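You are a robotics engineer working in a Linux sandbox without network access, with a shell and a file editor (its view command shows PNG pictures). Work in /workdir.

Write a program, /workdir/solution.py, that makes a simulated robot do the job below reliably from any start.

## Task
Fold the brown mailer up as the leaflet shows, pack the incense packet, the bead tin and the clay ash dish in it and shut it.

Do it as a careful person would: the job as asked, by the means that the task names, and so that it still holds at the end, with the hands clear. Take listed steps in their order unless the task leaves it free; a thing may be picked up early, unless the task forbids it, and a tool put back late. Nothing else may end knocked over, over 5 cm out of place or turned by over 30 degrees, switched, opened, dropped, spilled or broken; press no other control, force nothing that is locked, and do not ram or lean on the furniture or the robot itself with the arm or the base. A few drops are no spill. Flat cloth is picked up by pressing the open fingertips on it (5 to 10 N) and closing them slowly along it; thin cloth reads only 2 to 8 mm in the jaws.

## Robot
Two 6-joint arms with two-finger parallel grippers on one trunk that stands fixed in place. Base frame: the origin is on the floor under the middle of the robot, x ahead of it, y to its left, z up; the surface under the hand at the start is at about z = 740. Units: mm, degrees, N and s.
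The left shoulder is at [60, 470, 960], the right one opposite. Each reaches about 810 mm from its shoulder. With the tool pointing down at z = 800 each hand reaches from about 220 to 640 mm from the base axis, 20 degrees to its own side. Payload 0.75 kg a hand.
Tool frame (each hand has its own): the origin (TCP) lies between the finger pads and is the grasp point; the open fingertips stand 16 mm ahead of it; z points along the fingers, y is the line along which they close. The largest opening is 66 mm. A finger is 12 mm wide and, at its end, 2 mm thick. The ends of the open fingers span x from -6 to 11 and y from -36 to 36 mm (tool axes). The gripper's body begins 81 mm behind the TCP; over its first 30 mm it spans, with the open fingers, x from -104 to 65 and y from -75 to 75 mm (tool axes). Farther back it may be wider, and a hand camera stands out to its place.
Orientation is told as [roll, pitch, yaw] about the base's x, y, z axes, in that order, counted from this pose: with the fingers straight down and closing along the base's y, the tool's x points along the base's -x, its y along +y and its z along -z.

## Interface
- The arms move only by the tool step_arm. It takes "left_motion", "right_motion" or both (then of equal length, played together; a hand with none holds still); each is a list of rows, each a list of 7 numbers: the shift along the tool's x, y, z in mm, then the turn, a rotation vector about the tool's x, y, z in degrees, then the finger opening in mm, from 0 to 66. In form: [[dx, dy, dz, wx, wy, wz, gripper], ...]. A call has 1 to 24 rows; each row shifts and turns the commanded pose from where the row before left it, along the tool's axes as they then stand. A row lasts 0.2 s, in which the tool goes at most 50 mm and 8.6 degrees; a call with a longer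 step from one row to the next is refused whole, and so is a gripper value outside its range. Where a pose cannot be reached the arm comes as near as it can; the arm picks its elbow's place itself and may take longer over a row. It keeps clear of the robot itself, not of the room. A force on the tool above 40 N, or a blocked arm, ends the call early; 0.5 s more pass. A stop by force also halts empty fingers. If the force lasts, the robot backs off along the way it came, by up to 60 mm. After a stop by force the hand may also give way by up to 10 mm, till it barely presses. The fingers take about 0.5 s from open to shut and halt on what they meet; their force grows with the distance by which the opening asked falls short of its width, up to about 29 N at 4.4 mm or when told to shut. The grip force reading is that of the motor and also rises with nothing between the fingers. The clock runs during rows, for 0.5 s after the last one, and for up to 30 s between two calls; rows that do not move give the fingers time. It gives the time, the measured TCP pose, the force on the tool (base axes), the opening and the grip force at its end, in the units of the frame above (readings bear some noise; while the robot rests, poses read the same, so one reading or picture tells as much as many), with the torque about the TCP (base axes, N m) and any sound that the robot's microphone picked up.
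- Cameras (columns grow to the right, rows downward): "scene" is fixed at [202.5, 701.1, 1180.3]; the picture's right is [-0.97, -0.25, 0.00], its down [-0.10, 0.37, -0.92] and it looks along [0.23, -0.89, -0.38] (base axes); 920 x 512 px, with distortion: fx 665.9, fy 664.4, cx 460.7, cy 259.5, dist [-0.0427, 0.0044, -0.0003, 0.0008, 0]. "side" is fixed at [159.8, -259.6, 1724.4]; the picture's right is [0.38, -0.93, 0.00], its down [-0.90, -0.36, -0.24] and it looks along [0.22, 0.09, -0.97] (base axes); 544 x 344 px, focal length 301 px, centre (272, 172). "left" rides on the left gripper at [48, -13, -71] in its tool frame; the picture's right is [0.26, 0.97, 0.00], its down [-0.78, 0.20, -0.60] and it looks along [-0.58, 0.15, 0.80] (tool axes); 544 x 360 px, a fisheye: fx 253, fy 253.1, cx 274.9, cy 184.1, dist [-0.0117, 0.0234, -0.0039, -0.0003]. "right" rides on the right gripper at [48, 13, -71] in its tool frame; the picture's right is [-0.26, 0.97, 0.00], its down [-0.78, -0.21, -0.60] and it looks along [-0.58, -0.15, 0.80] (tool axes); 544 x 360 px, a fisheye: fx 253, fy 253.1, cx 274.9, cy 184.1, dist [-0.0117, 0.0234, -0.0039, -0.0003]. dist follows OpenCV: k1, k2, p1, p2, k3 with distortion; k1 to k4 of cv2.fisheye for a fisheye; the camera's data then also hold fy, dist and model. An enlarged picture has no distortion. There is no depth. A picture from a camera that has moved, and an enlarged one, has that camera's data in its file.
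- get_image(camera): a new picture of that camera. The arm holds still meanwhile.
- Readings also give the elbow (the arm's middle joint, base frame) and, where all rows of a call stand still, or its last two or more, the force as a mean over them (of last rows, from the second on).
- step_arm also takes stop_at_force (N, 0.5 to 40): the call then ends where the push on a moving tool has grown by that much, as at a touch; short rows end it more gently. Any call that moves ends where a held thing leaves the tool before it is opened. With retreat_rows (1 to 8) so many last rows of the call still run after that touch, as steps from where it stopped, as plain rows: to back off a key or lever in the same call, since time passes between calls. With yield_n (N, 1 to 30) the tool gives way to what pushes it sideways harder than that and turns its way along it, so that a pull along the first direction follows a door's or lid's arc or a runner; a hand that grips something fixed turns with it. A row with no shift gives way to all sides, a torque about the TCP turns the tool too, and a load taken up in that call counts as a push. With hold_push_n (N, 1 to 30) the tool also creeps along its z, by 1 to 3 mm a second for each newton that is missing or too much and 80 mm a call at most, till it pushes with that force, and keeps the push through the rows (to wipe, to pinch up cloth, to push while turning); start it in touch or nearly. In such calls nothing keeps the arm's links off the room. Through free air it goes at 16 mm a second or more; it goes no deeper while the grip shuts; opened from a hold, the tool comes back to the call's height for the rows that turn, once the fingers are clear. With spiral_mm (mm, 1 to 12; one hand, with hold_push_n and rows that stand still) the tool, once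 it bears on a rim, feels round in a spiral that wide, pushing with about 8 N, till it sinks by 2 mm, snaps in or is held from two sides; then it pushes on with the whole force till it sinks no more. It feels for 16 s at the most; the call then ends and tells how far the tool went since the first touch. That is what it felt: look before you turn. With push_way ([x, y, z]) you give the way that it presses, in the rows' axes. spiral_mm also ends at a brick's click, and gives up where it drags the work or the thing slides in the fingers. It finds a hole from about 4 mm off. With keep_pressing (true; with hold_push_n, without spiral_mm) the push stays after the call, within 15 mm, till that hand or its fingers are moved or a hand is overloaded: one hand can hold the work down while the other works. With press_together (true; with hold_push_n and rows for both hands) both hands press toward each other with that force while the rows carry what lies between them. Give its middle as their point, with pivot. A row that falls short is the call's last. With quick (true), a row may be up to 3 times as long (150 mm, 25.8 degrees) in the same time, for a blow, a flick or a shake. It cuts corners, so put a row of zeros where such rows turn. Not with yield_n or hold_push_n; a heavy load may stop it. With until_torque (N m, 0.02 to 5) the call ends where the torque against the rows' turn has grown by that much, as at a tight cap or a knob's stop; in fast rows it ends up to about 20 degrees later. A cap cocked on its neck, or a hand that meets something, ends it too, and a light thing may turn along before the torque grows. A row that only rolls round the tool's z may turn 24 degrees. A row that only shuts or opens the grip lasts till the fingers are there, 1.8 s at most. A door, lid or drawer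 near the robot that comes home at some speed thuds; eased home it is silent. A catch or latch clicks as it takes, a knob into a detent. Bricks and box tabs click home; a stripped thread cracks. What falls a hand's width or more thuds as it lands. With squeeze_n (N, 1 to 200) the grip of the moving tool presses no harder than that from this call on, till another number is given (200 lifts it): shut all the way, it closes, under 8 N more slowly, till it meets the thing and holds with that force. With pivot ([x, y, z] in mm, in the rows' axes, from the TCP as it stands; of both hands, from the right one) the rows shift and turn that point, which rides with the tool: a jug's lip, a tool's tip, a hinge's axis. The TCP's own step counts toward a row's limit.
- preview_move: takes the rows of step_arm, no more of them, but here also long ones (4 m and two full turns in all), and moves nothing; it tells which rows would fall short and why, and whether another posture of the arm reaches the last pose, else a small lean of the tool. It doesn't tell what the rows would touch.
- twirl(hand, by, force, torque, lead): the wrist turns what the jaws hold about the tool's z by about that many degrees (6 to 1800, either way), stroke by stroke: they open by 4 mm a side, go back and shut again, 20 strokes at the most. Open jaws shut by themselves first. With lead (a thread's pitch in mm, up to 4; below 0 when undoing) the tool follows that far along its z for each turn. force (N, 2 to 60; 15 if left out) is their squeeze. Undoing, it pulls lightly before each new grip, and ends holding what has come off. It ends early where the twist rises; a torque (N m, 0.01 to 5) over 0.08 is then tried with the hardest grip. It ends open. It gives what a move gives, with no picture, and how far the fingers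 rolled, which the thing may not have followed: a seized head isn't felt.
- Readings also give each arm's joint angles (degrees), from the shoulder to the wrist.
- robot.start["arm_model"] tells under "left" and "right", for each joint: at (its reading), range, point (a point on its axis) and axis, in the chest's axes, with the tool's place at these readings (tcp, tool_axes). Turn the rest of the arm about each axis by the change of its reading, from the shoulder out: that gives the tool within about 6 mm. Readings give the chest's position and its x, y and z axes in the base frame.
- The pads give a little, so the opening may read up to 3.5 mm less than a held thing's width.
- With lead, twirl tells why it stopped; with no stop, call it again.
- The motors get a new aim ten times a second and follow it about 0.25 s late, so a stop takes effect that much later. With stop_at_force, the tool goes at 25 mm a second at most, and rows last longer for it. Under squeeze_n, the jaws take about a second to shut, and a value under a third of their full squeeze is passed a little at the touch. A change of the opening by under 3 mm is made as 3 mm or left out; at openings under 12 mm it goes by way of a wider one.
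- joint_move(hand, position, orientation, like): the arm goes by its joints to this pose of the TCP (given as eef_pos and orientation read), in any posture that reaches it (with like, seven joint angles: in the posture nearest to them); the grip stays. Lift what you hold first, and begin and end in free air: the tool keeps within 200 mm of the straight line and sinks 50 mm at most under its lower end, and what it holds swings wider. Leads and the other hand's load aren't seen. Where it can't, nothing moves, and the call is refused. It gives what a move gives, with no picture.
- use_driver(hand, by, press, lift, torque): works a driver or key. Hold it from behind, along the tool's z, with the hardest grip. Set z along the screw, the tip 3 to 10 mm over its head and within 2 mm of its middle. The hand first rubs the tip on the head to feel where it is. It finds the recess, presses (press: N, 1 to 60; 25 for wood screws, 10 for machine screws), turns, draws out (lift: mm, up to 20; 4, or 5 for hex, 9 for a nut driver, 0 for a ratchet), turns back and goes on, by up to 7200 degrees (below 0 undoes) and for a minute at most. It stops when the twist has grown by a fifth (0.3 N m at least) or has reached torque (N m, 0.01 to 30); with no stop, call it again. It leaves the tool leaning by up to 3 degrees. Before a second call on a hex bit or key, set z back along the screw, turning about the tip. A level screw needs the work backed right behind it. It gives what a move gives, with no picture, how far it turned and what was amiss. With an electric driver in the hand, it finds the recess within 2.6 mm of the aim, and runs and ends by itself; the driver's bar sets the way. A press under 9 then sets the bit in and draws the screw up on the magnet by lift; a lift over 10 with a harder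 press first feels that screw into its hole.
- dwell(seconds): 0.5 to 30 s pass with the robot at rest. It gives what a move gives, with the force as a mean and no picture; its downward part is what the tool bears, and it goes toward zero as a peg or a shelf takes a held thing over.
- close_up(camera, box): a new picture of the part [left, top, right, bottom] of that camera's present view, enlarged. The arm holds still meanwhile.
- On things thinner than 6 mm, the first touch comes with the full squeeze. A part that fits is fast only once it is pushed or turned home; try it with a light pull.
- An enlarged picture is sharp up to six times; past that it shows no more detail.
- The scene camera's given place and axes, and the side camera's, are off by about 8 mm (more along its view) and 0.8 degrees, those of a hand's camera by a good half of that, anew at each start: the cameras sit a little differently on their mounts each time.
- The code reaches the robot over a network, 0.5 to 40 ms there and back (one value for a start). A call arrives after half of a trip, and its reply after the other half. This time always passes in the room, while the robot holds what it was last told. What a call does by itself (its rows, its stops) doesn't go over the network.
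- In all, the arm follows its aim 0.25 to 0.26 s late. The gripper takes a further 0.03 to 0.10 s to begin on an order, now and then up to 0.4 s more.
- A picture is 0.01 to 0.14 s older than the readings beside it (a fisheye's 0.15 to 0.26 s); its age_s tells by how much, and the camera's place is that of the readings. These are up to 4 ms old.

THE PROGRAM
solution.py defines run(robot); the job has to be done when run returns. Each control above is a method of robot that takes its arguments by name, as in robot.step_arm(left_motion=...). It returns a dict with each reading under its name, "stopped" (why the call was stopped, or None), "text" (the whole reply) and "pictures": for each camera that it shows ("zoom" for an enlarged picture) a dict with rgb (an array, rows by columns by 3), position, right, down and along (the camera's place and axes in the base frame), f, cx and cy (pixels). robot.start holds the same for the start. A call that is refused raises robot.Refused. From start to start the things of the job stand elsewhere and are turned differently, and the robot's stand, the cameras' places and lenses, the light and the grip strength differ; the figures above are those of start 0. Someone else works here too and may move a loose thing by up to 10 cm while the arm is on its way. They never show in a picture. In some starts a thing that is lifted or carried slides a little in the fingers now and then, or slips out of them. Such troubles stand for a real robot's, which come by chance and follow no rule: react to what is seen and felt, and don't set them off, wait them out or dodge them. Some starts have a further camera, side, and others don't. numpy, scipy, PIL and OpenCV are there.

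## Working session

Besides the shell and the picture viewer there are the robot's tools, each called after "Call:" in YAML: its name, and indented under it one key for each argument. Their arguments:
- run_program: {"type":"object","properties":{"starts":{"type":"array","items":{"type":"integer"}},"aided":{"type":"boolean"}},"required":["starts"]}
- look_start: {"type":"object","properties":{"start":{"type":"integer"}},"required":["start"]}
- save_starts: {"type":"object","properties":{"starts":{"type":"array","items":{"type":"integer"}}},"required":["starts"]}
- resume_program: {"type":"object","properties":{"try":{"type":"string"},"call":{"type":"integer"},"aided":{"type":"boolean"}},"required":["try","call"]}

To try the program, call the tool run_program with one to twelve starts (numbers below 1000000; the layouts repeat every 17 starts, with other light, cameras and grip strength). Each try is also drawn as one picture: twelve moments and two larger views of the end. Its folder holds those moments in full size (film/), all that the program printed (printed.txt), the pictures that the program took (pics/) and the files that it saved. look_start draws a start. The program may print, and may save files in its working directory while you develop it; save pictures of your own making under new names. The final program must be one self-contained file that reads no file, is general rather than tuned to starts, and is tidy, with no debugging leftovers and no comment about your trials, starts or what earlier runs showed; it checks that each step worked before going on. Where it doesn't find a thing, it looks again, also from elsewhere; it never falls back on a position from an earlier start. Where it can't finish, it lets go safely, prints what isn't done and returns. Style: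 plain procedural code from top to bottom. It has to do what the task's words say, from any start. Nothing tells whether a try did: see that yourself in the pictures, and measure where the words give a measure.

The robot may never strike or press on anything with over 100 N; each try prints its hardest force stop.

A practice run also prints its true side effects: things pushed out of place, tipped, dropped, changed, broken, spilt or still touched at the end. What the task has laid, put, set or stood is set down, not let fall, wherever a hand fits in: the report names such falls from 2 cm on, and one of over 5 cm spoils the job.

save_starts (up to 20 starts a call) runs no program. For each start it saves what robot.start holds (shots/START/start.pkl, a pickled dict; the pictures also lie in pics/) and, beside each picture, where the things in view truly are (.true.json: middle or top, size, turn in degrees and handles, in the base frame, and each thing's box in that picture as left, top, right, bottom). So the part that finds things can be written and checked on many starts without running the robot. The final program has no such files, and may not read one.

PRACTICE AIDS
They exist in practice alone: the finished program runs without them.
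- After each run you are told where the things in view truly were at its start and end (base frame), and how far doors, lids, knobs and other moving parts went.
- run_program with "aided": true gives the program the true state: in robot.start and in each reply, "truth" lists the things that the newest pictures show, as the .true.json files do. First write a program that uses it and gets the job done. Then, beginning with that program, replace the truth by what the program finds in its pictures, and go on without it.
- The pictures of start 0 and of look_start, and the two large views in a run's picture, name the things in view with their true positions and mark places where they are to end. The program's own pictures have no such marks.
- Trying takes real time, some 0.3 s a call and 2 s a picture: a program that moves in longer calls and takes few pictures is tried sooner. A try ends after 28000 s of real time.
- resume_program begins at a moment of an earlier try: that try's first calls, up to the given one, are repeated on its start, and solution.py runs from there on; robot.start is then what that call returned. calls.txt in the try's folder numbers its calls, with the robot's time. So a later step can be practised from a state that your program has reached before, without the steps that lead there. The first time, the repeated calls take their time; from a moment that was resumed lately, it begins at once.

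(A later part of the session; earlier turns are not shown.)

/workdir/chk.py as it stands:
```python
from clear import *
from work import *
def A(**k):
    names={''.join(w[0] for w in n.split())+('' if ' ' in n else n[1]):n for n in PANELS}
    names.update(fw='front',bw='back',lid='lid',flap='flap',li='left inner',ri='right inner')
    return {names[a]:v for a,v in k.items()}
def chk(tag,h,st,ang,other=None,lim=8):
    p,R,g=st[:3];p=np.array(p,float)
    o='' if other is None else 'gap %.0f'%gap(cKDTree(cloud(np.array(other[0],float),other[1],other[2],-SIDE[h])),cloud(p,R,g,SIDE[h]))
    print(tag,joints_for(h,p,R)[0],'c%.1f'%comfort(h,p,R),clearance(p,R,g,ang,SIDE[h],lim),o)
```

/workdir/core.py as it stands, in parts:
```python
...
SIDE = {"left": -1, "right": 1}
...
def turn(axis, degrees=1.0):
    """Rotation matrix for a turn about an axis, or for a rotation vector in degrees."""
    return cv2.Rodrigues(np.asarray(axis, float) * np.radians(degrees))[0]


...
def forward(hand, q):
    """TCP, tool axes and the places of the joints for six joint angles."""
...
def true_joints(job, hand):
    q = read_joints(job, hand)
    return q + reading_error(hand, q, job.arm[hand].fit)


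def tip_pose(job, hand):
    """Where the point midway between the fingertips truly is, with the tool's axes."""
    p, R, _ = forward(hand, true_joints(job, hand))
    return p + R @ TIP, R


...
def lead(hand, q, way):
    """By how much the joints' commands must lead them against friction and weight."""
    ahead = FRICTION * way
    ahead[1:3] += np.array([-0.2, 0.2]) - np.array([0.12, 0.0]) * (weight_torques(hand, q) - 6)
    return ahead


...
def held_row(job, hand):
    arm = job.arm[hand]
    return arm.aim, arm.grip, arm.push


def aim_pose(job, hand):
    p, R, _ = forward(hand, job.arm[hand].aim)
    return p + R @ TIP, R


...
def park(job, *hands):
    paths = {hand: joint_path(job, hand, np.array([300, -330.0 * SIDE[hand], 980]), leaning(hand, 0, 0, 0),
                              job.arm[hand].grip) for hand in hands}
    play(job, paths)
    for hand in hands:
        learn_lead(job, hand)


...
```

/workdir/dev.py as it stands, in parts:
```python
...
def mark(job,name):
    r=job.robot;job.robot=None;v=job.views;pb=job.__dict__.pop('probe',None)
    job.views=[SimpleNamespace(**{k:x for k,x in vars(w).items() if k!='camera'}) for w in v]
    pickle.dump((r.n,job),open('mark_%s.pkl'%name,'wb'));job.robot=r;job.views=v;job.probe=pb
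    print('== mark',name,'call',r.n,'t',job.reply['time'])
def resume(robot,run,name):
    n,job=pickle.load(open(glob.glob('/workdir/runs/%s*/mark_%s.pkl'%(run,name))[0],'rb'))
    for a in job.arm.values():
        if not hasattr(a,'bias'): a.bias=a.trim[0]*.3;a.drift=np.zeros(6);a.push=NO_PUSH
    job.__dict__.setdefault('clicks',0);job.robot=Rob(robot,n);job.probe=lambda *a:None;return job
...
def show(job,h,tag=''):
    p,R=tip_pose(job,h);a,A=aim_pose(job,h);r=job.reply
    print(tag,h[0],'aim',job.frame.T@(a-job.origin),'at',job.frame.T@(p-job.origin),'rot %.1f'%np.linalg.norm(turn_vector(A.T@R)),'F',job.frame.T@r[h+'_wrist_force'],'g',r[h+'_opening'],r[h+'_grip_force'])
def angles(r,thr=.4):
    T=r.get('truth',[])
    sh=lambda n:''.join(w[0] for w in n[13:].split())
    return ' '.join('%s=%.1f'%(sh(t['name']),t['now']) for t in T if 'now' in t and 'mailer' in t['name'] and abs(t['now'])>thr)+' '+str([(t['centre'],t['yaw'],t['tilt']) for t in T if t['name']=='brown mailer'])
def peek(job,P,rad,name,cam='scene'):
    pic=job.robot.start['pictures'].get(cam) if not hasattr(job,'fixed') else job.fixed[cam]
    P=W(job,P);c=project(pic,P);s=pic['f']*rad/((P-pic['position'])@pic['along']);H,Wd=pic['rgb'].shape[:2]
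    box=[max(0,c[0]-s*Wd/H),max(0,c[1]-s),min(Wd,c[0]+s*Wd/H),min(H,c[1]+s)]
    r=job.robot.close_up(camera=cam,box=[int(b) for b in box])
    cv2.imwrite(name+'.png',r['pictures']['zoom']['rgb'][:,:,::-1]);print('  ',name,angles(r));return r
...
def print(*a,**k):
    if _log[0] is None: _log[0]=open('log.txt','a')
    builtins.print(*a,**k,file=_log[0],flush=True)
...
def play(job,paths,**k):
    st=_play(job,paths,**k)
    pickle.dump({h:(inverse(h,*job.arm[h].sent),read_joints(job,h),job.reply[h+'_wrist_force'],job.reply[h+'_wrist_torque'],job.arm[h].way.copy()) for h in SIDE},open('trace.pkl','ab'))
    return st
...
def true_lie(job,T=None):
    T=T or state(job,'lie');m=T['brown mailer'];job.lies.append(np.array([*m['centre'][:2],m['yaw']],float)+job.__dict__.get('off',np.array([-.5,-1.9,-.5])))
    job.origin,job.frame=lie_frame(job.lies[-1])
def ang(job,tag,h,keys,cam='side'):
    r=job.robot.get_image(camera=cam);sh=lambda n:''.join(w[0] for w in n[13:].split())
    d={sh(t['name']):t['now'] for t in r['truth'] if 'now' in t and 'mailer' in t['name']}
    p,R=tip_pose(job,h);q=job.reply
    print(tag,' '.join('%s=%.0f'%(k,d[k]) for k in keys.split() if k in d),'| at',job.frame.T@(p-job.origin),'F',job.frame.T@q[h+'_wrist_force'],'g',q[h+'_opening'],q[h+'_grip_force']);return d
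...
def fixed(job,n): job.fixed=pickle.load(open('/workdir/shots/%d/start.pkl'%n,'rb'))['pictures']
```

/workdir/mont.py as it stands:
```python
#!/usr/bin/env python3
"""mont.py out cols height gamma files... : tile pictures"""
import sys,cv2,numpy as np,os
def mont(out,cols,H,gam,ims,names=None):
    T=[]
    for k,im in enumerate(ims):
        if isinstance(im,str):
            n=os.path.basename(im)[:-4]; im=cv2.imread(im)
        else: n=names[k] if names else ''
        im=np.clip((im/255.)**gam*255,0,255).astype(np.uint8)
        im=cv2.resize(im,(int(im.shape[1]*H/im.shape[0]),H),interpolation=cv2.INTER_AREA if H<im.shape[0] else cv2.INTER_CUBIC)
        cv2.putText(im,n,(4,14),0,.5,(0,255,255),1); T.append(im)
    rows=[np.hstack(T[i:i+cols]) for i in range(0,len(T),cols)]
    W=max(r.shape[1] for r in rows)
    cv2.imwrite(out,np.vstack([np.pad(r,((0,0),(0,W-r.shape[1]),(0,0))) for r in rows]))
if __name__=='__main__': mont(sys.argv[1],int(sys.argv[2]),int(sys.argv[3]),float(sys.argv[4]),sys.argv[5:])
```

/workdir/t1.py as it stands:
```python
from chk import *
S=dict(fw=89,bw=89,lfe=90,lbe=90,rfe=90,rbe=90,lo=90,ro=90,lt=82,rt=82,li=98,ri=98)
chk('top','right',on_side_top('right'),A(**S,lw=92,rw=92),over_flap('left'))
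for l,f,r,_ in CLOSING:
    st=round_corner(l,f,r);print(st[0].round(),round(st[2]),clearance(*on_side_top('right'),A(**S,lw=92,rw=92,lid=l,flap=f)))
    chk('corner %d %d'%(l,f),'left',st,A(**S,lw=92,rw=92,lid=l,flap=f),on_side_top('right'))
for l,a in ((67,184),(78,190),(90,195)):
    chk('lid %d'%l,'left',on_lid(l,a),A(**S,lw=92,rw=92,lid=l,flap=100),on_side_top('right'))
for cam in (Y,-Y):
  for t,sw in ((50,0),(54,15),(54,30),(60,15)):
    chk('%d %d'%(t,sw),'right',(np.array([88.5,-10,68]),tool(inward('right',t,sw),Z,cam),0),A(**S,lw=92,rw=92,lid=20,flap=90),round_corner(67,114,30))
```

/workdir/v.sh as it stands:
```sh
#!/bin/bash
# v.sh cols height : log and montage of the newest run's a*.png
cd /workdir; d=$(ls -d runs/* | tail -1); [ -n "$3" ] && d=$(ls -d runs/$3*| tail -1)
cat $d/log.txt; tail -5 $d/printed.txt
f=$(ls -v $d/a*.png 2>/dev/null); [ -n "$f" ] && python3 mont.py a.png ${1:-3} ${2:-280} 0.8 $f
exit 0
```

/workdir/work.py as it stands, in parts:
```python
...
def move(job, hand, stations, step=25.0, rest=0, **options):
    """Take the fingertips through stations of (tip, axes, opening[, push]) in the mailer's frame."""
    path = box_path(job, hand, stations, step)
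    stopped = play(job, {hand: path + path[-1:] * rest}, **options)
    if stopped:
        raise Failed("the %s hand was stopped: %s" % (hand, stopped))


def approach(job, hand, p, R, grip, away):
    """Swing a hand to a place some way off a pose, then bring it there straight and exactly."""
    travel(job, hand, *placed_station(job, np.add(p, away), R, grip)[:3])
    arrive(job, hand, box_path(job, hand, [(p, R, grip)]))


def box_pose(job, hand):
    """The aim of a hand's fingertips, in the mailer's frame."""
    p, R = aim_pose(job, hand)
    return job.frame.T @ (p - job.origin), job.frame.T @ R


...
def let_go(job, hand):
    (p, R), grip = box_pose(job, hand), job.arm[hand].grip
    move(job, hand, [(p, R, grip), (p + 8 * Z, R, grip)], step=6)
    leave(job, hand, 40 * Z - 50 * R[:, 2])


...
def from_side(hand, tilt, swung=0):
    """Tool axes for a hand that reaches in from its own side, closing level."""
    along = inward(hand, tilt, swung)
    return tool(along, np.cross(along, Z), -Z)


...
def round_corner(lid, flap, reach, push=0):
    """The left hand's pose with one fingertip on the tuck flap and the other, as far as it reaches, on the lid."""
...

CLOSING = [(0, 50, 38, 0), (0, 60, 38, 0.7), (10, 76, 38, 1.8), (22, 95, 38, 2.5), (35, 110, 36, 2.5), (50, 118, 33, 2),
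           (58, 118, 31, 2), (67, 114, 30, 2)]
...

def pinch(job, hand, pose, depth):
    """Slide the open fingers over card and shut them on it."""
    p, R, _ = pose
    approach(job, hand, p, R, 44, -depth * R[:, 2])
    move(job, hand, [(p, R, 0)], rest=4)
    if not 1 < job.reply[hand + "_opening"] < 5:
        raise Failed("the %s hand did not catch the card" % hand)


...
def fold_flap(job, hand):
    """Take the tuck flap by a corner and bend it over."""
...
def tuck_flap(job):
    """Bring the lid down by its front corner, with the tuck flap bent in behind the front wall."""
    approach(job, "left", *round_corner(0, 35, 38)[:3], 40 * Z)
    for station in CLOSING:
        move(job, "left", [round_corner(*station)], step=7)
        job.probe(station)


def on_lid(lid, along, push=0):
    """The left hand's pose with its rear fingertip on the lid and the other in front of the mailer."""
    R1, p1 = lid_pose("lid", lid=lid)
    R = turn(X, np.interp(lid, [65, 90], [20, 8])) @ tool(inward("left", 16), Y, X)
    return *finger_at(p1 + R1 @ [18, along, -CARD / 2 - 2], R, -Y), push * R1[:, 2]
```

```bash
cd /workdir && ./v.sh 2 330
```

```text
 r aim [ 88.5 -10.   68. ] at [ 89.9 -10.5  66. ] rot 0.7 F [-1.6  3.  21. ] g 0.0 22.4
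  S lie rwt=94.7 row=89.6 riw=85.7 rbe=89.5 rlw=96.4 fw=89.5 bw=90.2 llw=91.9 lwt=81.1 [([372.0, 11.0, 744.0], -91.0, 2)]
flap l=4 tf=95 llw=91 rlw=96 bw=89 | at [-59.1  27.1 167.7] F [-6.2 -5.8  5. ] g 1.9 28.8
      .6 [([374.0, 9.0, 742.0], -92.0, 1)] aim [-58.   25.3 164.4]
== mark flap call 410 t 693.4
(0, 50, 38, 0) l=1 tf=51 llw=91 rlw=96 bw=89 | at [ 18.6  46.  196.3] F [6.2 5.2 0.5] g 31.9 0.1
      .1 [([374.0, 8.0, 742.0], -92.0, 0)] aim [ 18.   45.  195.4]
(0, 60, 38, 0.7) l=2 tf=58 llw=91 rlw=96 bw=90 | at [ 19.3  41.7 191.3] F [ 2.6  2.6 -0.1] g 36.0 0.0
      .1 [([374.0, 8.0, 742.0], -92.0, 0)] aim [ 18.   42.9 190.2]
(10, 76, 38, 1.8) l=9 tf=75 llw=91 rlw=96 bw=91 | at [ 18.2  22.2 174.5] F [2.9 4.1 2.1] g 40.9 0.1
      .2 [([374.0, 8.0, 742.0], -92.0, 0)] aim [ 18.   21.2 172.9]
(22, 95, 38, 2.5) l=19 tf=94 llw=91 rlw=96 bw=91 | at [ 17.2   8.3 153.9] F [3.  2.1 3.5] g 43.7 0.0
      .2 [([374.0, 8.0, 741.0], -92.0, 0)] aim [ 18.    4.2 148.9]
(35, 110, 36, 2.5) l=24 tf=113 llw=91 rlw=96 bw=91 | at [ 18.    1.  134.9] F [3.7 1.7 3.8] g 41.2 0.2
      .2 [([374.0, 8.0, 741.0], -92.0, 0)] aim [ 18.   -5.6 126.8]
(50, 118, 33, 2) l=35 tf=122 llw=91 rlw=96 bw=91 | at [ 18.6  -5.1 118.6] F [1.7 0.6 5.6] g 39.1 2.4
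      .2 [([374.0, 8.0, 741.0], -92.0, 0)] aim [ 18.  -13.9 107. ]
(58, 118, 31, 2) l=41 tf=124 llw=91 rlw=96 bw=91 | at [ 18.5  -9.2 110.6] F [0.2 0.1 3.6] g 39.1 3.3
      .2 [([374.0, 8.0, 741.0], -92.0, 0)] aim [ 18.  -18.3  97.4]
(67, 114, 30, 2) l=50 tf=121 llw=91 rlw=96 bw=91 | at [ 20.5 -13.3  96.4] F [-1.  -0.8  7.1] g 45.9 3.1
      .2 [([374.0, 8.0, 741.0], -92.0, 0)] aim [ 18.  -21.   84.9]
   a1 rwt=95.0 tf=120.9 rlw=95.8 l=50.4 row=89.6 riw=85.0 rbe=89.5 fw=89.6 llw=90.9 bw=91.2 lwt=81.2 [([374.0, 8.0, 741.0], -92.0, 0)]
   a2 rwt=95.0 tf=120.9 rlw=95.8 l=50.5 row=89.6 riw=85.0 rbe=89.5 fw=89.6 llw=90.9 bw=91.2 lwt=81.2 [([374.0, 8.0, 741.0], -92.0, 0)]
== mark tucked call 432 t 711.1
(67, 184, 1) l=44 tf=106 llw=91 rlw=96 bw=91 | at [ 17.3 -20.2  93. ] F [6.  9.1 0.2] g 66.0 0.3
      2 [([368.0, 11.0, 742.0], -90.0, 0)] aim [ 18.  -35.9  84.1]
(75, 188, 2) l=48 tf=107 llw=91 rlw=96 bw=91 | at [ 16.7 -23.4  92. ] F [-2.2  2.4  5.9] g 66.0 0.1
      2 [([368.0, 11.0, 741.0], -89.0, 0)] aim [ 18.  -44.   78.7]
(83, 192, 3) l=76 tf=68 llw=91 rlw=96 bw=91 | at [ 16.1 -43.4  73.7] F [-2.4 -0.2  3.1] g 66.0 0.1
      2 [([368.0, 11.0, 741.0], -89.0, 0)] aim [ 18.  -51.   71.8]
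(90, 195, 4) l=84 tf=60 llw=91 rlw=96 bw=91 | at [ 16.  -47.8  67.4] F [-5.  -0.2  5.8] g 66.0 0.3
      2 [([368.0, 11.0, 741.0], -89.0, 0)] aim [ 18.  -55.5  64.7]
(90, 195, 10) l=85 tf=54 llw=91 rlw=96 bw=91 | at [ 16.  -47.6  66. ] F [-1.5 -1.  10.3] g 66.0 0.1
      2 [([368.0, 11.0, 741.0], -89.0, 0)] aim [ 18.  -55.5  64.7]
   a3 rwt=95.0 rlw=95.8 tf=53.5 row=89.6 riw=84.9 l=85.3 fw=90.2 rbe=89.5 llw=90.9 lwt=81.2 bw=91.2 [([368.0, 11.0, 741.0], -89.0, 0)]
== mark shut call 443 t 717.4
free l=53 tf=54 llw=91 rlw=96 bw=91 | at [  3.  -59.1 159.9] F [-0.   1.3 -2.9] g 66.0 0.1
      [([375.0, -65.0, 785.0], -90.0, 23)] aim [  4.2 -62.2 160.3]
later l=50 tf=54 llw=91 rlw=96 bw=91 | at [-318.7  -78.7  240.8] F [0.8 2.1 0.8] g 66.0 0.0
      [322.0, -376.0, 879.0], -123.0, 77)] aim [-318.7  -78.7  240.8]
   a4 rwt=78.1 rlw=95.7 row=89.7 riw=101.1 rbe=89.5 l=49.8 fw=90.6 tf=53.9 bw=90.7 llw=90.9 liw=98.1 [([322.0, -376.0, 879.0], -123.0, 77)]
```

View /workdir/a.png

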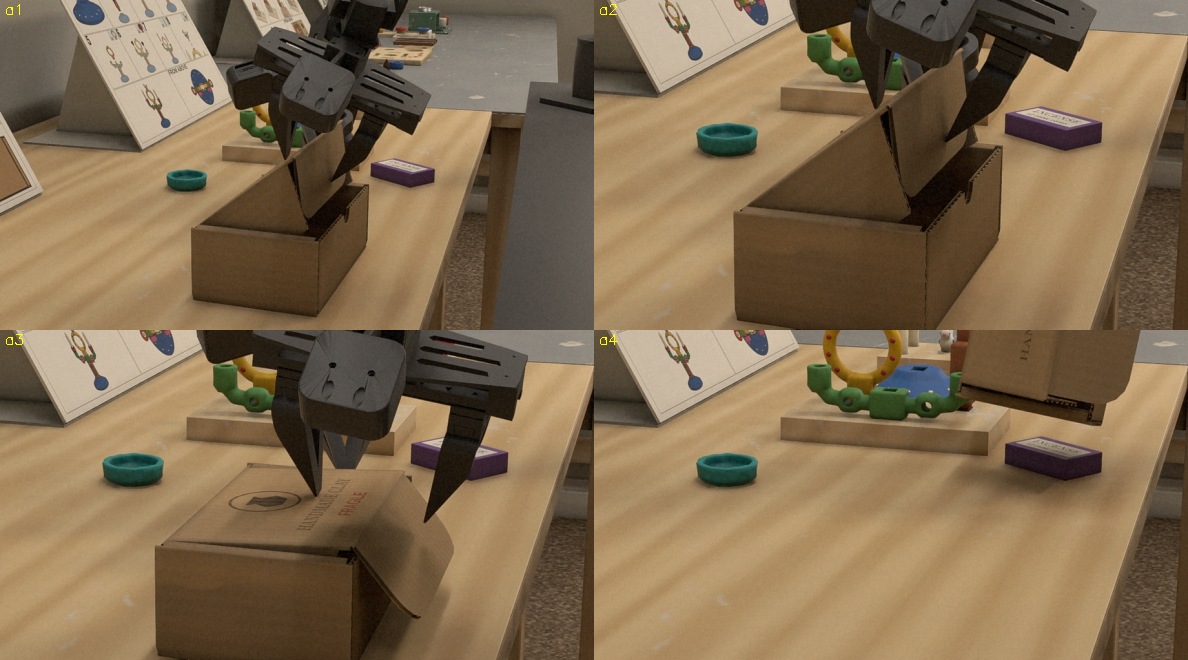

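```bash
cd /workdir && cat > t2.py <<'E'
from work import *
import pickle,sys
np.set_printoptions(precision=2,suppress=True,linewidth=200)
f=open('runs/068_start4/trace.pkl','rb');T=[]
while True:
    try: T.append(pickle.load(f))
    except EOFError: break
F=turn(Z,-91)
for i,t in enumerate(T):
    c,q,Fo,To,way=t['left']
    if c is None or i<14: continue
    d=c-q-lead('left',q,way)
    tips=np.array([p+R@TIP for p,R,_ in (forward('left',q+0.01*e) for e in np.eye(7,6))])
    J=(tips[:6]-tips[6])/np.radians(.01)/1000
    tau=d/SOFTNESS
    w=1/(FRICTION/SOFTNESS)
    f3=np.linalg.lstsq(J*w[:,None],tau*w,rcond=None)[0]
    print(i,(F.T@(tips[6]-[373,10,740])).round(),'d',d,'way',way.astype(int),'push',F.T@f3,'read',F.T@Fo)
C=J.T@np.diag(np.radians(SOFTNESS))@J*1000
print(F.T@C@F)
E
python3 t2.py
```

```text
14 [ 12.  49. 244.] d [-0.04  0.94 -1.79 -0.28  0.59  0.35] way [ 1  1 -1 -1  1  1] push [-4.33 -2.28  1.5 ] read [-4.92 -4.39 -1.7 ]
15 [  9.  55. 196.] d [-0.04  0.06 -0.87 -0.26  0.11  0.11] way [ 1 -1  1  1 -1 -1] push [-1.16 -0.02  0.24] read [4.72 4.48 1.  ]
16 [ 12.  51. 202.] d [-0.05 -0.11 -0.36 -0.14 -0.34 -0.15] way [ 1 -1  1  1 -1 -1] push [ 1.92  2.05 -0.75] read [6.32 4.51 1.9 ]
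17 [ 13.  50. 203.] d [-0.   -0.04 -0.49 -0.12 -0.14 -0.01] way [ 1 -1  1  1 -1 -1] push [ 0.69  1.   -0.11] read [4.04 3.67 0.3 ]
18 [ 14.  47. 197.] d [ 0.01  0.11 -0.64 -0.13  0.27  0.22] way [ 1 -1  1  1 -1 -1] push [-2.07 -1.15  1.  ] read [6.21 5.11 0.5 ]
19 [ 14.  42. 192.] d [-0.07  0.34 -0.77 -0.08  0.28  0.12] way [ 1 -1  1  1 -1 -1] push [-2.32 -1.22  1.95] read [ 2.66  2.55 -0.1 ]
20 [ 13.  23. 176.] d [ 0.12  0.3  -0.18 -0.33 -0.07 -0.08] way [ 1 -1  1  1 -1  1] push [ 1.03  0.98 -4.4 ] read [2.93 4.05 2.1 ]
21 [ 11.   9. 154.] d [-0.13  0.74 -0.27 -0.18  0.08 -0.05] way [ 1 -1  1 -1 -1  1] push [-0.31  0.31 -1.96] read [3.06 2.05 3.5 ]
22 [ 11.   3. 133.] d [-0.23  0.84 -0.24 -0.42  0.16  0.47] way [ 1 -1  1 -1 -1  1] push [-0.69  1.06 -3.86] read [3.67 1.66 3.8 ]
23 [  9.  -3. 116.] d [-0.16  0.82  0.19  0.13 -0.36  0.12] way [ 1 -1  1 -1 -1  1] push [ 5.65  3.81 -9.08] read [1.69 0.63 5.6 ]
24 [  8.  -6. 107.] d [-0.13  0.98  0.15  0.1  -0.53 -0.05] way [ 1 -1  1 -1 -1  1] push [  7.77   5.44 -11.38] read [0.2 0.1 3.6]
25 [ 10. -10.  93.] d [-0.39  0.8  -0.01  0.46 -0.09 -0.35] way [ 1  1  1 -1 -1  1] push [  5.31   3.33 -12.73] read [-0.99 -0.82  7.1 ]
26 [  6. -16.  89.] d [ 1.31  0.59  0.11  1.27  0.77 -0.56] way [ 1 -1  1  1 -1  1] push [-0.9  -6.35 -8.32] read [6.04 9.01 0.2 ]
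27 [  7. -20.  89.] d [ 1.82  1.13  0.27  1.23  1.01 -0.16] way [-1  1 -1  1  1 -1] push [-2.45 -8.54 -5.64] read [-2.14  2.46  5.9 ]
28 [  7. -40.  72.] d [ 0.76  0.49 -0.08  0.39  0.24  0.14] way [-1  1 -1  1  1 -1] push [-0.27 -2.78 -0.53] read [-2.4  -0.14  3.1 ]
29 [  8. -45.  66.] d [ 0.58  0.73 -0.08  0.58  0.27 -0.4 ] way [-1  1 -1  1  1 -1] push [-0.66 -3.36  1.29] read [-5.   -0.19  5.8 ]
30 [  8. -45.  65.] d [ 0.69  1.2   0.47  0.33  0.59 -0.07] way [-1  1 -1  1  1 -1] push [-1.25 -3.35 -5.16] read [-1.48 -1.03 10.3 ]
31 [  9. -46.  64.] d [ 0.47  1.05  0.68  0.31  0.38 -0.06] way [-1  1 -1  1  1 -1] push [ 0.33 -1.95 -6.86] read [-0.79 -0.61 10.6 ]
32 [ 32. -51.  89.] d [-1.17  2.66  2.09  0.19  1.63  0.59] way [-1  1 -1  1  1 -1] push [ -7.54  -3.68 -12.68] read [ 4.41 -0.52 19.  ]
33 [ 18. -46.  87.] d [ 0.    0.88  0.87  0.3  -0.12  0.03] way [-1 -1 -1 -1  1  1] push [ 4.34  1.29 -9.39] read [2.17 1.54 1.8 ]
34 [ -4. -58. 158.] d [ 0.13  0.06 -0.57  0.34  0.06 -0.45] way [-1 -1 -1 -1  1  1] push [-1.45 -1.98  6.05] read [-0.02  1.3  -2.9 ]
35 [-317.  -84.  239.] d [ 0.31  0.32 -0.65 -0.58  0.32  0.27] way [-1 -1  1 -1  1 -1] push [-3.09 -1.12  4.44] read [0.86 2.12 0.8 ]
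[[ 1.58 -0.41  0.21]
 [-0.41  1.1   0.28]
 [ 0.21  0.28  0.64]]
```

```bash
cd /workdir && python3 - <<'E'
s=open('work.py').read()
a=s.index('CLOSING =');b=s.index('def pinch(')
s=s[:a]+'''CLOSING = [(0, 55, 38), (6, 76, 38), (14, 98, 38), (24, 114, 36), (38, 120, 33), (52, 120, 31), (62, 117, 29), (71, 112, 27)]


def on_side_top(hand):
    return np.array([88.5 * SIDE[hand], -6, 71.5]), from_side(hand, 67), 62


def hold_side_top(job, hand):
    """Press the mailer on the table with both fingers laid on the top of a side wall, clear of the lid's way."""
    p, R, grip = on_side_top(hand)
    approach(job, hand, p + 6 * Z, R, grip, 20 * Z - 40 * R[:, 2])
    move(job, hand, [(p, R, grip), (p, R, grip, -15 * Z)], step=6)


def insist(job, hand, times=2):
    """Lead the commands by what the hand falls short of its aim, against something that yields."""
    arm = job.arm[hand]
    for _ in range(times):
        if np.linalg.norm(aim_pose(job, hand)[0] - tip_pose(job, hand)[0]) > 2.5:
            arm.drift = arm.drift + 0.8 * np.clip(arm.aim - true_joints(job, hand), -1.5, 1.5)
            play(job, {hand: [held_row(job, hand)]})


'''+s[b:]
s=s.replace('''        move(job, "left", [round_corner(*station)], step=7)
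''','''        move(job, "left", [round_corner(*station)], step=7)
        insist(job, "left")
''')
open('work.py','w').write(s)
E
sed -i 's/for l,f,r,_ in CLOSING/for l,f,r in CLOSING/' t1.py; python3 t1.py | head -20
cat > solution.py <<'E'
import sys; sys.path.insert(0,'/workdir')
from dev import *
def run(robot):
    job=resume(robot,'066_start4','wings');fixed(job,4)
    job.h='left'
    def pr(t):
        ang(job,t,job.h,'l tf llw rlw bw rwt','scene');print('     ',angles(job.robot.last)[-36:],'aim',box_pose(job,job.h)[0])
    job.probe=pr
    hold_side_top(job,'right');show(job,'right');true_lie(job)
    fold_flap(job,'left');mark(job,'flap')
    tuck_flap(job);peek(job,(0,0,90),150,'a1');peek(job,(0,0,60),100,'a2');mark(job,'tucked')
    for st in ((71,184,1),(78,188,2),(84,192,3),(90,195,4),(90,195,10)):
        move(job,'left',[on_lid(*st)],step=7,rest=1);pr(st)
    peek(job,(0,0,60),100,'a3');mark(job,'shut')
    job.robot.dwell(seconds=10)
    let_go(job,'right');let_go(job,'left');pr('free');park(job,'left','right');job.robot.dwell(seconds=20);pr('later');peek(job,(0,0,60),100,'a4')
E
```

```text
top [  36   37  116  112   53 -153] c0.9 ['f+/right outer 5(d8)', 'f+/right top 6(d8)', 'f-/right outer 5(d8)', 'f-/right top 6(d8)'] gap inf
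[ 18.  44. 193.] 34 ['f+/right outer 5(d8)', 'f+/right top 6(d8)', 'f-/right outer 5(d8)', 'f-/right top 6(d8)']
corner 0 55 [ 49  36  59  11  73 137] c1.1 ['f+/flap -10(d8)'] gap inf
[ 18.  29. 176.] 40 ['f+/right outer 5(d8)', 'f+/right top 6(d8)', 'f-/right outer 5(d8)', 'f-/right top 6(d8)']
corner 6 76 [ 50  34  65  11  68 137] c1.5 ['f+/flap 4(d8)'] gap inf
[ 18.  17. 155.] 42 ['f+/right outer 5(d8)', 'f+/right top 6(d8)', 'f-/right outer 5(d8)', 'f-/right top 6(d8)']
corner 14 98 [ 52  33  72  10  62 138] c1.9 ['f+/flap 5(d8)', 'f-/lid 3(d8)', 'f-/flap 5(d8)'] gap inf
[ 18.   8. 138.] 39 ['f+/right outer 5(d8)', 'f+/right top 6(d8)', 'f-/right outer 5(d8)', 'f-/right top 6(d8)']
corner 24 114 [ 54  31  78   6  54 140] c1.7 ['f+/flap 4(d8)', 'f-/lid 4(d8)'] gap inf
[ 18.  -4. 122.] 36 ['f+/right outer 5(d8)', 'f+/right top 6(d8)', 'f-/right outer 5(d8)', 'f-/right top 6(d8)']
corner 38 120 [ 57  29  86  -1  45 146] c1.4 ['f+/flap 3(d8)', 'f-/lid 4(d8)'] gap 78
[ 18. -15. 106.] 38 ['f+/right outer 5(d8)', 'f+/right top 6(d8)', 'f-/right outer 5(d8)', 'f-/right top 6(d8)']
corner 52 120 [ 60  29  92 -10  38 155] c0.8 ['f+/flap 2(d8)', 'f-/lid 5(d8)'] gap 68
[ 18. -21.  93.] 40 ['f+/right outer 5(d8)', 'f+/right top 6(d8)', 'f-/right outer 5(d8)', 'f-/right top 6(d8)']
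corner 62 117 [ 62  29  95 -17  34 162] c0.4 ['f+/flap 2(d8)', 'f-/lid 5(d8)'] gap 64
[ 18. -23.  81.] 45 ['f+/right outer 5(d8)', 'f+/right top 6(d8)', 'f-/right outer 5(d8)', 'f-/right top 6(d8)']
corner 71 112 [ 62  30  95 -18  32 163] c0.3 ['f+/flap 2(d8)', 'f-/lid 6(d8)'] gap 63
lid 67 [ 64  29  96 -17  33 163] c0.3 ['f-/lid 6(d8)'] gap 69
lid 78 [ 63  30  96  -8  34 157] c0.7 ['f-/lid 7(d8)'] gap 67
lid 90 [ 61  31  94   1  36 149] c1.1 ['f-/lid 7(d8)'] gap 64
```

Call:
resume_program:
  try: "066_start4"
  call: 391
  aided: true

```text
start 4: the program ran to its end; ended at 773 s after 75 calls; force stops 0; side effects: none; picture: runs/069_start4/film.png
truly, at the start (base frame, mm): brown mailer middle [373.0, -67.0, 741.0], turned -77.0 degrees; incense packet middle [321.0, -357.0, 749.0], turned 145.0 degrees; brown mailer inside top [377.0, -66.0, 743.0], turned -77.0 degrees; bead tin middle [567.0, 291.0, 749.0], turned 32.0 degrees; clay ash dish middle [567.0, -237.0, 748.0], turned -143.0 degrees; brown mailer left outer wall middle [345.0, 55.0, 741.0], turned to -0.0 degrees (shut 90.0, open 0.0); brown mailer left wall top middle [337.0, 89.0, 741.0], turned to 0.0 degrees (shut 90.0, open 0.0); brown mailer left inner wall middle [329.0, 122.0, 741.0], turned to 0.0 degrees (shut 90.0, open 0.0); brown mailer left back ear middle [429.0, 63.0, 741.0], turned to 0.0 degrees (shut 90.0, open 0.0); brown mailer left front ear middle [265.0, 25.0, 741.0], turned to -0.0 degrees (shut 90.0, open 0.0); brown mailer right front ear middle [317.0, -197.0, 741.0], turned to -0.0 degrees (shut 90.0, open 0.0); brown mailer right wall top middle [410.0, -222.0, 741.0], turned to 0.0 degrees (shut 90.0, open 0.0); brown mailer right outer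 wall middle [402.0, -188.0, 741.0], turned to -0.0 degrees (shut 90.0, open 0.0); brown mailer right inner wall middle [418.0, -256.0, 741.0], turned to 0.0 degrees (shut 90.0, open 0.0); brown mailer back wall middle [457.0, -47.0, 741.0], turned to -0.0 degrees (shut 90.0, open 0.0); brown mailer front wall middle [290.0, -86.0, 741.0], turned to 0.0 degrees (shut 90.0, open 0.0)
truly, at the end (base frame, mm): brown mailer middle [378.0, 12.0, 741.0], turned -93.0 degrees; incense packet middle [321.0, -357.0, 749.0], turned 145.0 degrees; brown mailer inside top [382.0, 12.0, 743.0], turned -93.0 degrees; bead tin middle [567.0, 291.0, 749.0], turned 32.0 degrees; clay ash dish middle [567.0, -237.0, 748.0], turned -143.0 degrees; clay trunk middle [420.0, -463.0, 810.0], turned -90.0 degrees; clay bough middle [475.0, -405.0, 784.0], turned 0.0 degrees; brown mailer left wall top middle [383.0, 102.0, 805.0], turned to 81.2 degrees (shut 90.0, open 0.0); clay wreath middle [517.0, -463.0, 809.0], turned 0.0 degrees; pegged painting block middle [475.0, -435.0, 756.0], turned -90.0 degrees; brown mailer right wall top middle [372.0, -78.0, 805.0], turned to 82.8 degrees (shut 90.0, open 0.0); brown mailer left front ear middle [352.0, 104.0, 772.0], turned to 89.5 degrees (shut 90.0, open 0.0); brown mailer left outer wall middle [383.0, 105.0, 773.0], turned to 89.6 degrees (shut 90.0, open 0.0); brown mailer left inner wall middle [382.0, 98.0, 775.0], turned to 98.1 degrees (shut 90.0, open 0.0); brown mailer left lid wing middle [383.0, 93.0, 779.0], turned to 92.0 degrees (shut 90.0, open 0.0); brown mailer right outer wall middle [372.0, -82.0, 773.0], turned to 89.6 degrees (shut 90.0, open 0.0)
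truly, parts that move: brown mailer left outer wall turns from 90 (shut) to 0 (open) degrees: -0 at the start, -0 to 89.6 on the way, 89.6 at the end; brown mailer left wall top turns from 90 (shut) to 0 (open) degrees: 0 at the start, 0 to 81.2 on the way, 81.2 at the end; brown mailer left inner wall turns from 90 (shut) to 0 (open) degrees: 0 at the start, 0 to 98.1 on the way, 98.1 at the end; brown mailer left back ear turns from 90 (shut) to 0 (open) degrees: 0 at the start, 0 to 89.5 on the way, 89.5 at the end; brown mailer left front ear turns from 90 (shut) to 0 (open) degrees: -0 at the start, -0 to 89.5 on the way, 89.5 at the end; brown mailer right front ear turns from 90 (shut) to 0 (open) degrees: -0 at the start, -0 to -0 on the way, -0 at the end; brown mailer right wall top turns from 90 (shut) to 0 (open) degrees: 0 at the start, 0 to 82.8 on the way, 82.8 at the end; brown mailer right outer wall turns from 90 (shut) to 0 (open) degrees: -0 at the start, -0 to 90.4 on the way, 89.6 at the end
```

```bash
cd /workdir && ./v.sh 2 330
```

```text
 r aim [88.5 -6.  71.5] at [88.3 -6.1 71.9] rot 0.3 F [ 3.  -0.7 16. ] g 62.0 0.1
  S lie rwt=82.6 row=90.4 riw=96.7 rlw=96.4 rbe=90.0 fw=89.5 bw=90.2 llw=91.9 lwt=81.1 [([373.0, 11.0, 741.0], -91.0, 0)]
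flap l=5 tf=91 llw=92 rlw=96 bw=89 rwt=83 | at [-56.6  22.9 165.9] F [-3.3 -5.3  3.9] g 2.2 29.2
      0 [([378.0, 11.0, 741.0], -93.0, 0)] aim [-58.   25.3 164.4]
== mark flap call 411 t 696.2
(0, 55, 38) l=2 tf=54 llw=92 rlw=96 bw=90 rwt=83 | at [ 18.8  43.5 193.3] F [4.8 5.2 2.2] g 33.8 0.2
      1 [([378.0, 12.0, 741.0], -93.0, 0)] aim [ 18.   43.9 192.9]
(6, 76, 38) l=7 tf=74 llw=92 rlw=96 bw=90 rwt=83 | at [ 17.7  29.3 177.6] F [3.6 4.6 2.7] g 40.0 0.1
      2 [([378.0, 12.0, 741.0], -93.0, 0)] aim [ 18.   28.7 176.4]
(14, 98, 38) l=13 tf=92 llw=92 rlw=96 bw=91 rwt=83 | at [ 17.2  17.2 159.8] F [-1.6  0.4  3.1] g 42.8 0.0
      2 [([378.0, 12.0, 741.0], -93.0, 0)] aim [ 18.   16.5 155.1]
(24, 114, 36) l=21 tf=113 llw=92 rlw=94 bw=91 rwt=83 | at [ 18.7   7.9 139.5] F [0.7 1.  3.3] g 38.8 1.6
      2 [([378.0, 12.0, 741.0], -93.0, 0)] aim [ 18.    7.7 137.6]
(38, 120, 33) l=36 tf=115 llw=92 rlw=94 bw=91 rwt=83 | at [ 18.7  -6.8 123.8] F [ 0.1 -0.6  0.3] g 36.0 3.1
      2 [([378.0, 12.0, 741.0], -93.0, 0)] aim [ 18.   -4.5 122. ]
(52, 120, 31) l=50 tf=116 llw=92 rlw=94 bw=91 rwt=83 | at [ 19.4 -16.8 106.4] F [2.4 1.3 1.7] g 36.0 3.3
      2 [([378.0, 12.0, 741.0], -93.0, 0)] aim [ 18.  -14.8 105.5]
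(62, 117, 29) l=62 tf=110 llw=92 rlw=94 bw=91 rwt=83 | at [ 19.5 -23.3  92.2] F [-1.7 -2.4  4.4] g 38.4 3.2
      2 [([378.0, 12.0, 741.0], -93.0, 0)] aim [ 18.  -20.6  93.2]
(71, 112, 27) l=69 tf=105 llw=92 rlw=94 bw=91 rwt=83 | at [ 19.4 -24.3  81.9] F [ 0.1 -2.3  5.4] g 43.7 2.7
      2 [([378.0, 12.0, 741.0], -93.0, 0)] aim [ 18.  -22.9  81. ]
   a1 rwt=82.8 rlw=93.6 tf=105.2 l=69.4 row=90.4 riw=96.5 rbe=90.0 fw=89.6 llw=92.0 bw=90.7 lwt=81.2 [([378.0, 12.0, 741.0], -93.0, 0)]
   a2 rwt=82.8 rlw=93.6 tf=105.2 l=69.4 row=90.4 riw=96.5 rbe=90.0 fw=89.6 llw=92.0 bw=90.7 lwt=81.2 [([378.0, 12.0, 741.0], -93.0, 0)]
== mark tucked call 445 t 723.8
(71, 184, 1) l=65 tf=105 llw=92 rlw=94 bw=91 rwt=83 | at [ 15.7 -30.4  82.1] F [3.2 4.7 0.8] g 66.0 0.4
      2 [([378.0, 12.0, 741.0], -93.0, 0)] aim [ 18.  -38.2  80.9]
(78, 188, 2) l=72 tf=103 llw=92 rlw=94 bw=91 rwt=83 | at [ 14.8 -36.4  78. ] F [-2.6  0.5  2.8] g 66.0 0.5
      2 [([378.0, 12.0, 741.0], -93.0, 0)] aim [ 18.  -45.4  75.9]
(84, 192, 3) l=81 tf=97 llw=92 rlw=94 rwt=83 | at [ 14.2 -44.   70. ] F [-3.5 -0.7  2.9] g 66.0 0.6
      5 [([378.0, 12.0, 741.0], -93.0, 0)] aim [ 18.  -51.3  70.8]
(90, 195, 4) l=88 tf=92 llw=92 rlw=94 rwt=83 | at [ 13.6 -47.9  63.6] F [-2.5 -0.1  2.4] g 66.0 0.9
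      2 [([378.0, 12.0, 741.0], -93.0, 0)] aim [ 18.  -55.5  64.7]
(90, 195, 10) l=91 tf=88 llw=92 rlw=94 rwt=83 | at [ 12.9 -49.1  59.4] F [-0.3  1.1  3.6] g 66.0 0.4
      2 [([378.0, 12.0, 741.0], -93.0, 0)] aim [ 18.  -55.5  64.7]
   a3 rwt=82.8 fw=89.2 tf=88.3 rlw=93.6 row=90.4 riw=96.5 l=91.3 rbe=90.0 lfe=89.5 llw=92.0 lwt=81.2 [([378.0, 12.0, 741.0], -93.0, 0)]
== mark shut call 456 t 730.2
free l=91 tf=88 llw=92 rlw=94 rwt=83 | at [  1.3 -57.6 159.3] F [-0.4  0.1 -1.8] g 65.7 0.0
      5 [([378.0, 12.0, 741.0], -93.0, 0)] aim [  4.2 -62.2 160.3]
later llw=92 rwt=83 | at [-318.9  -80.3  239.9] F [1.8 1.8 0.2] g 65.7 0.1
      6 [([378.0, 12.0, 741.0], -93.0, 0)] aim [-318.9  -80.3  239.9]
   a4 lwt=81.2 rwt=82.8 lfe=89.5 low=89.6 liw=98.1 llw=92.0 row=89.6 [([378.0, 12.0, 741.0], -93.0, 0)]
```

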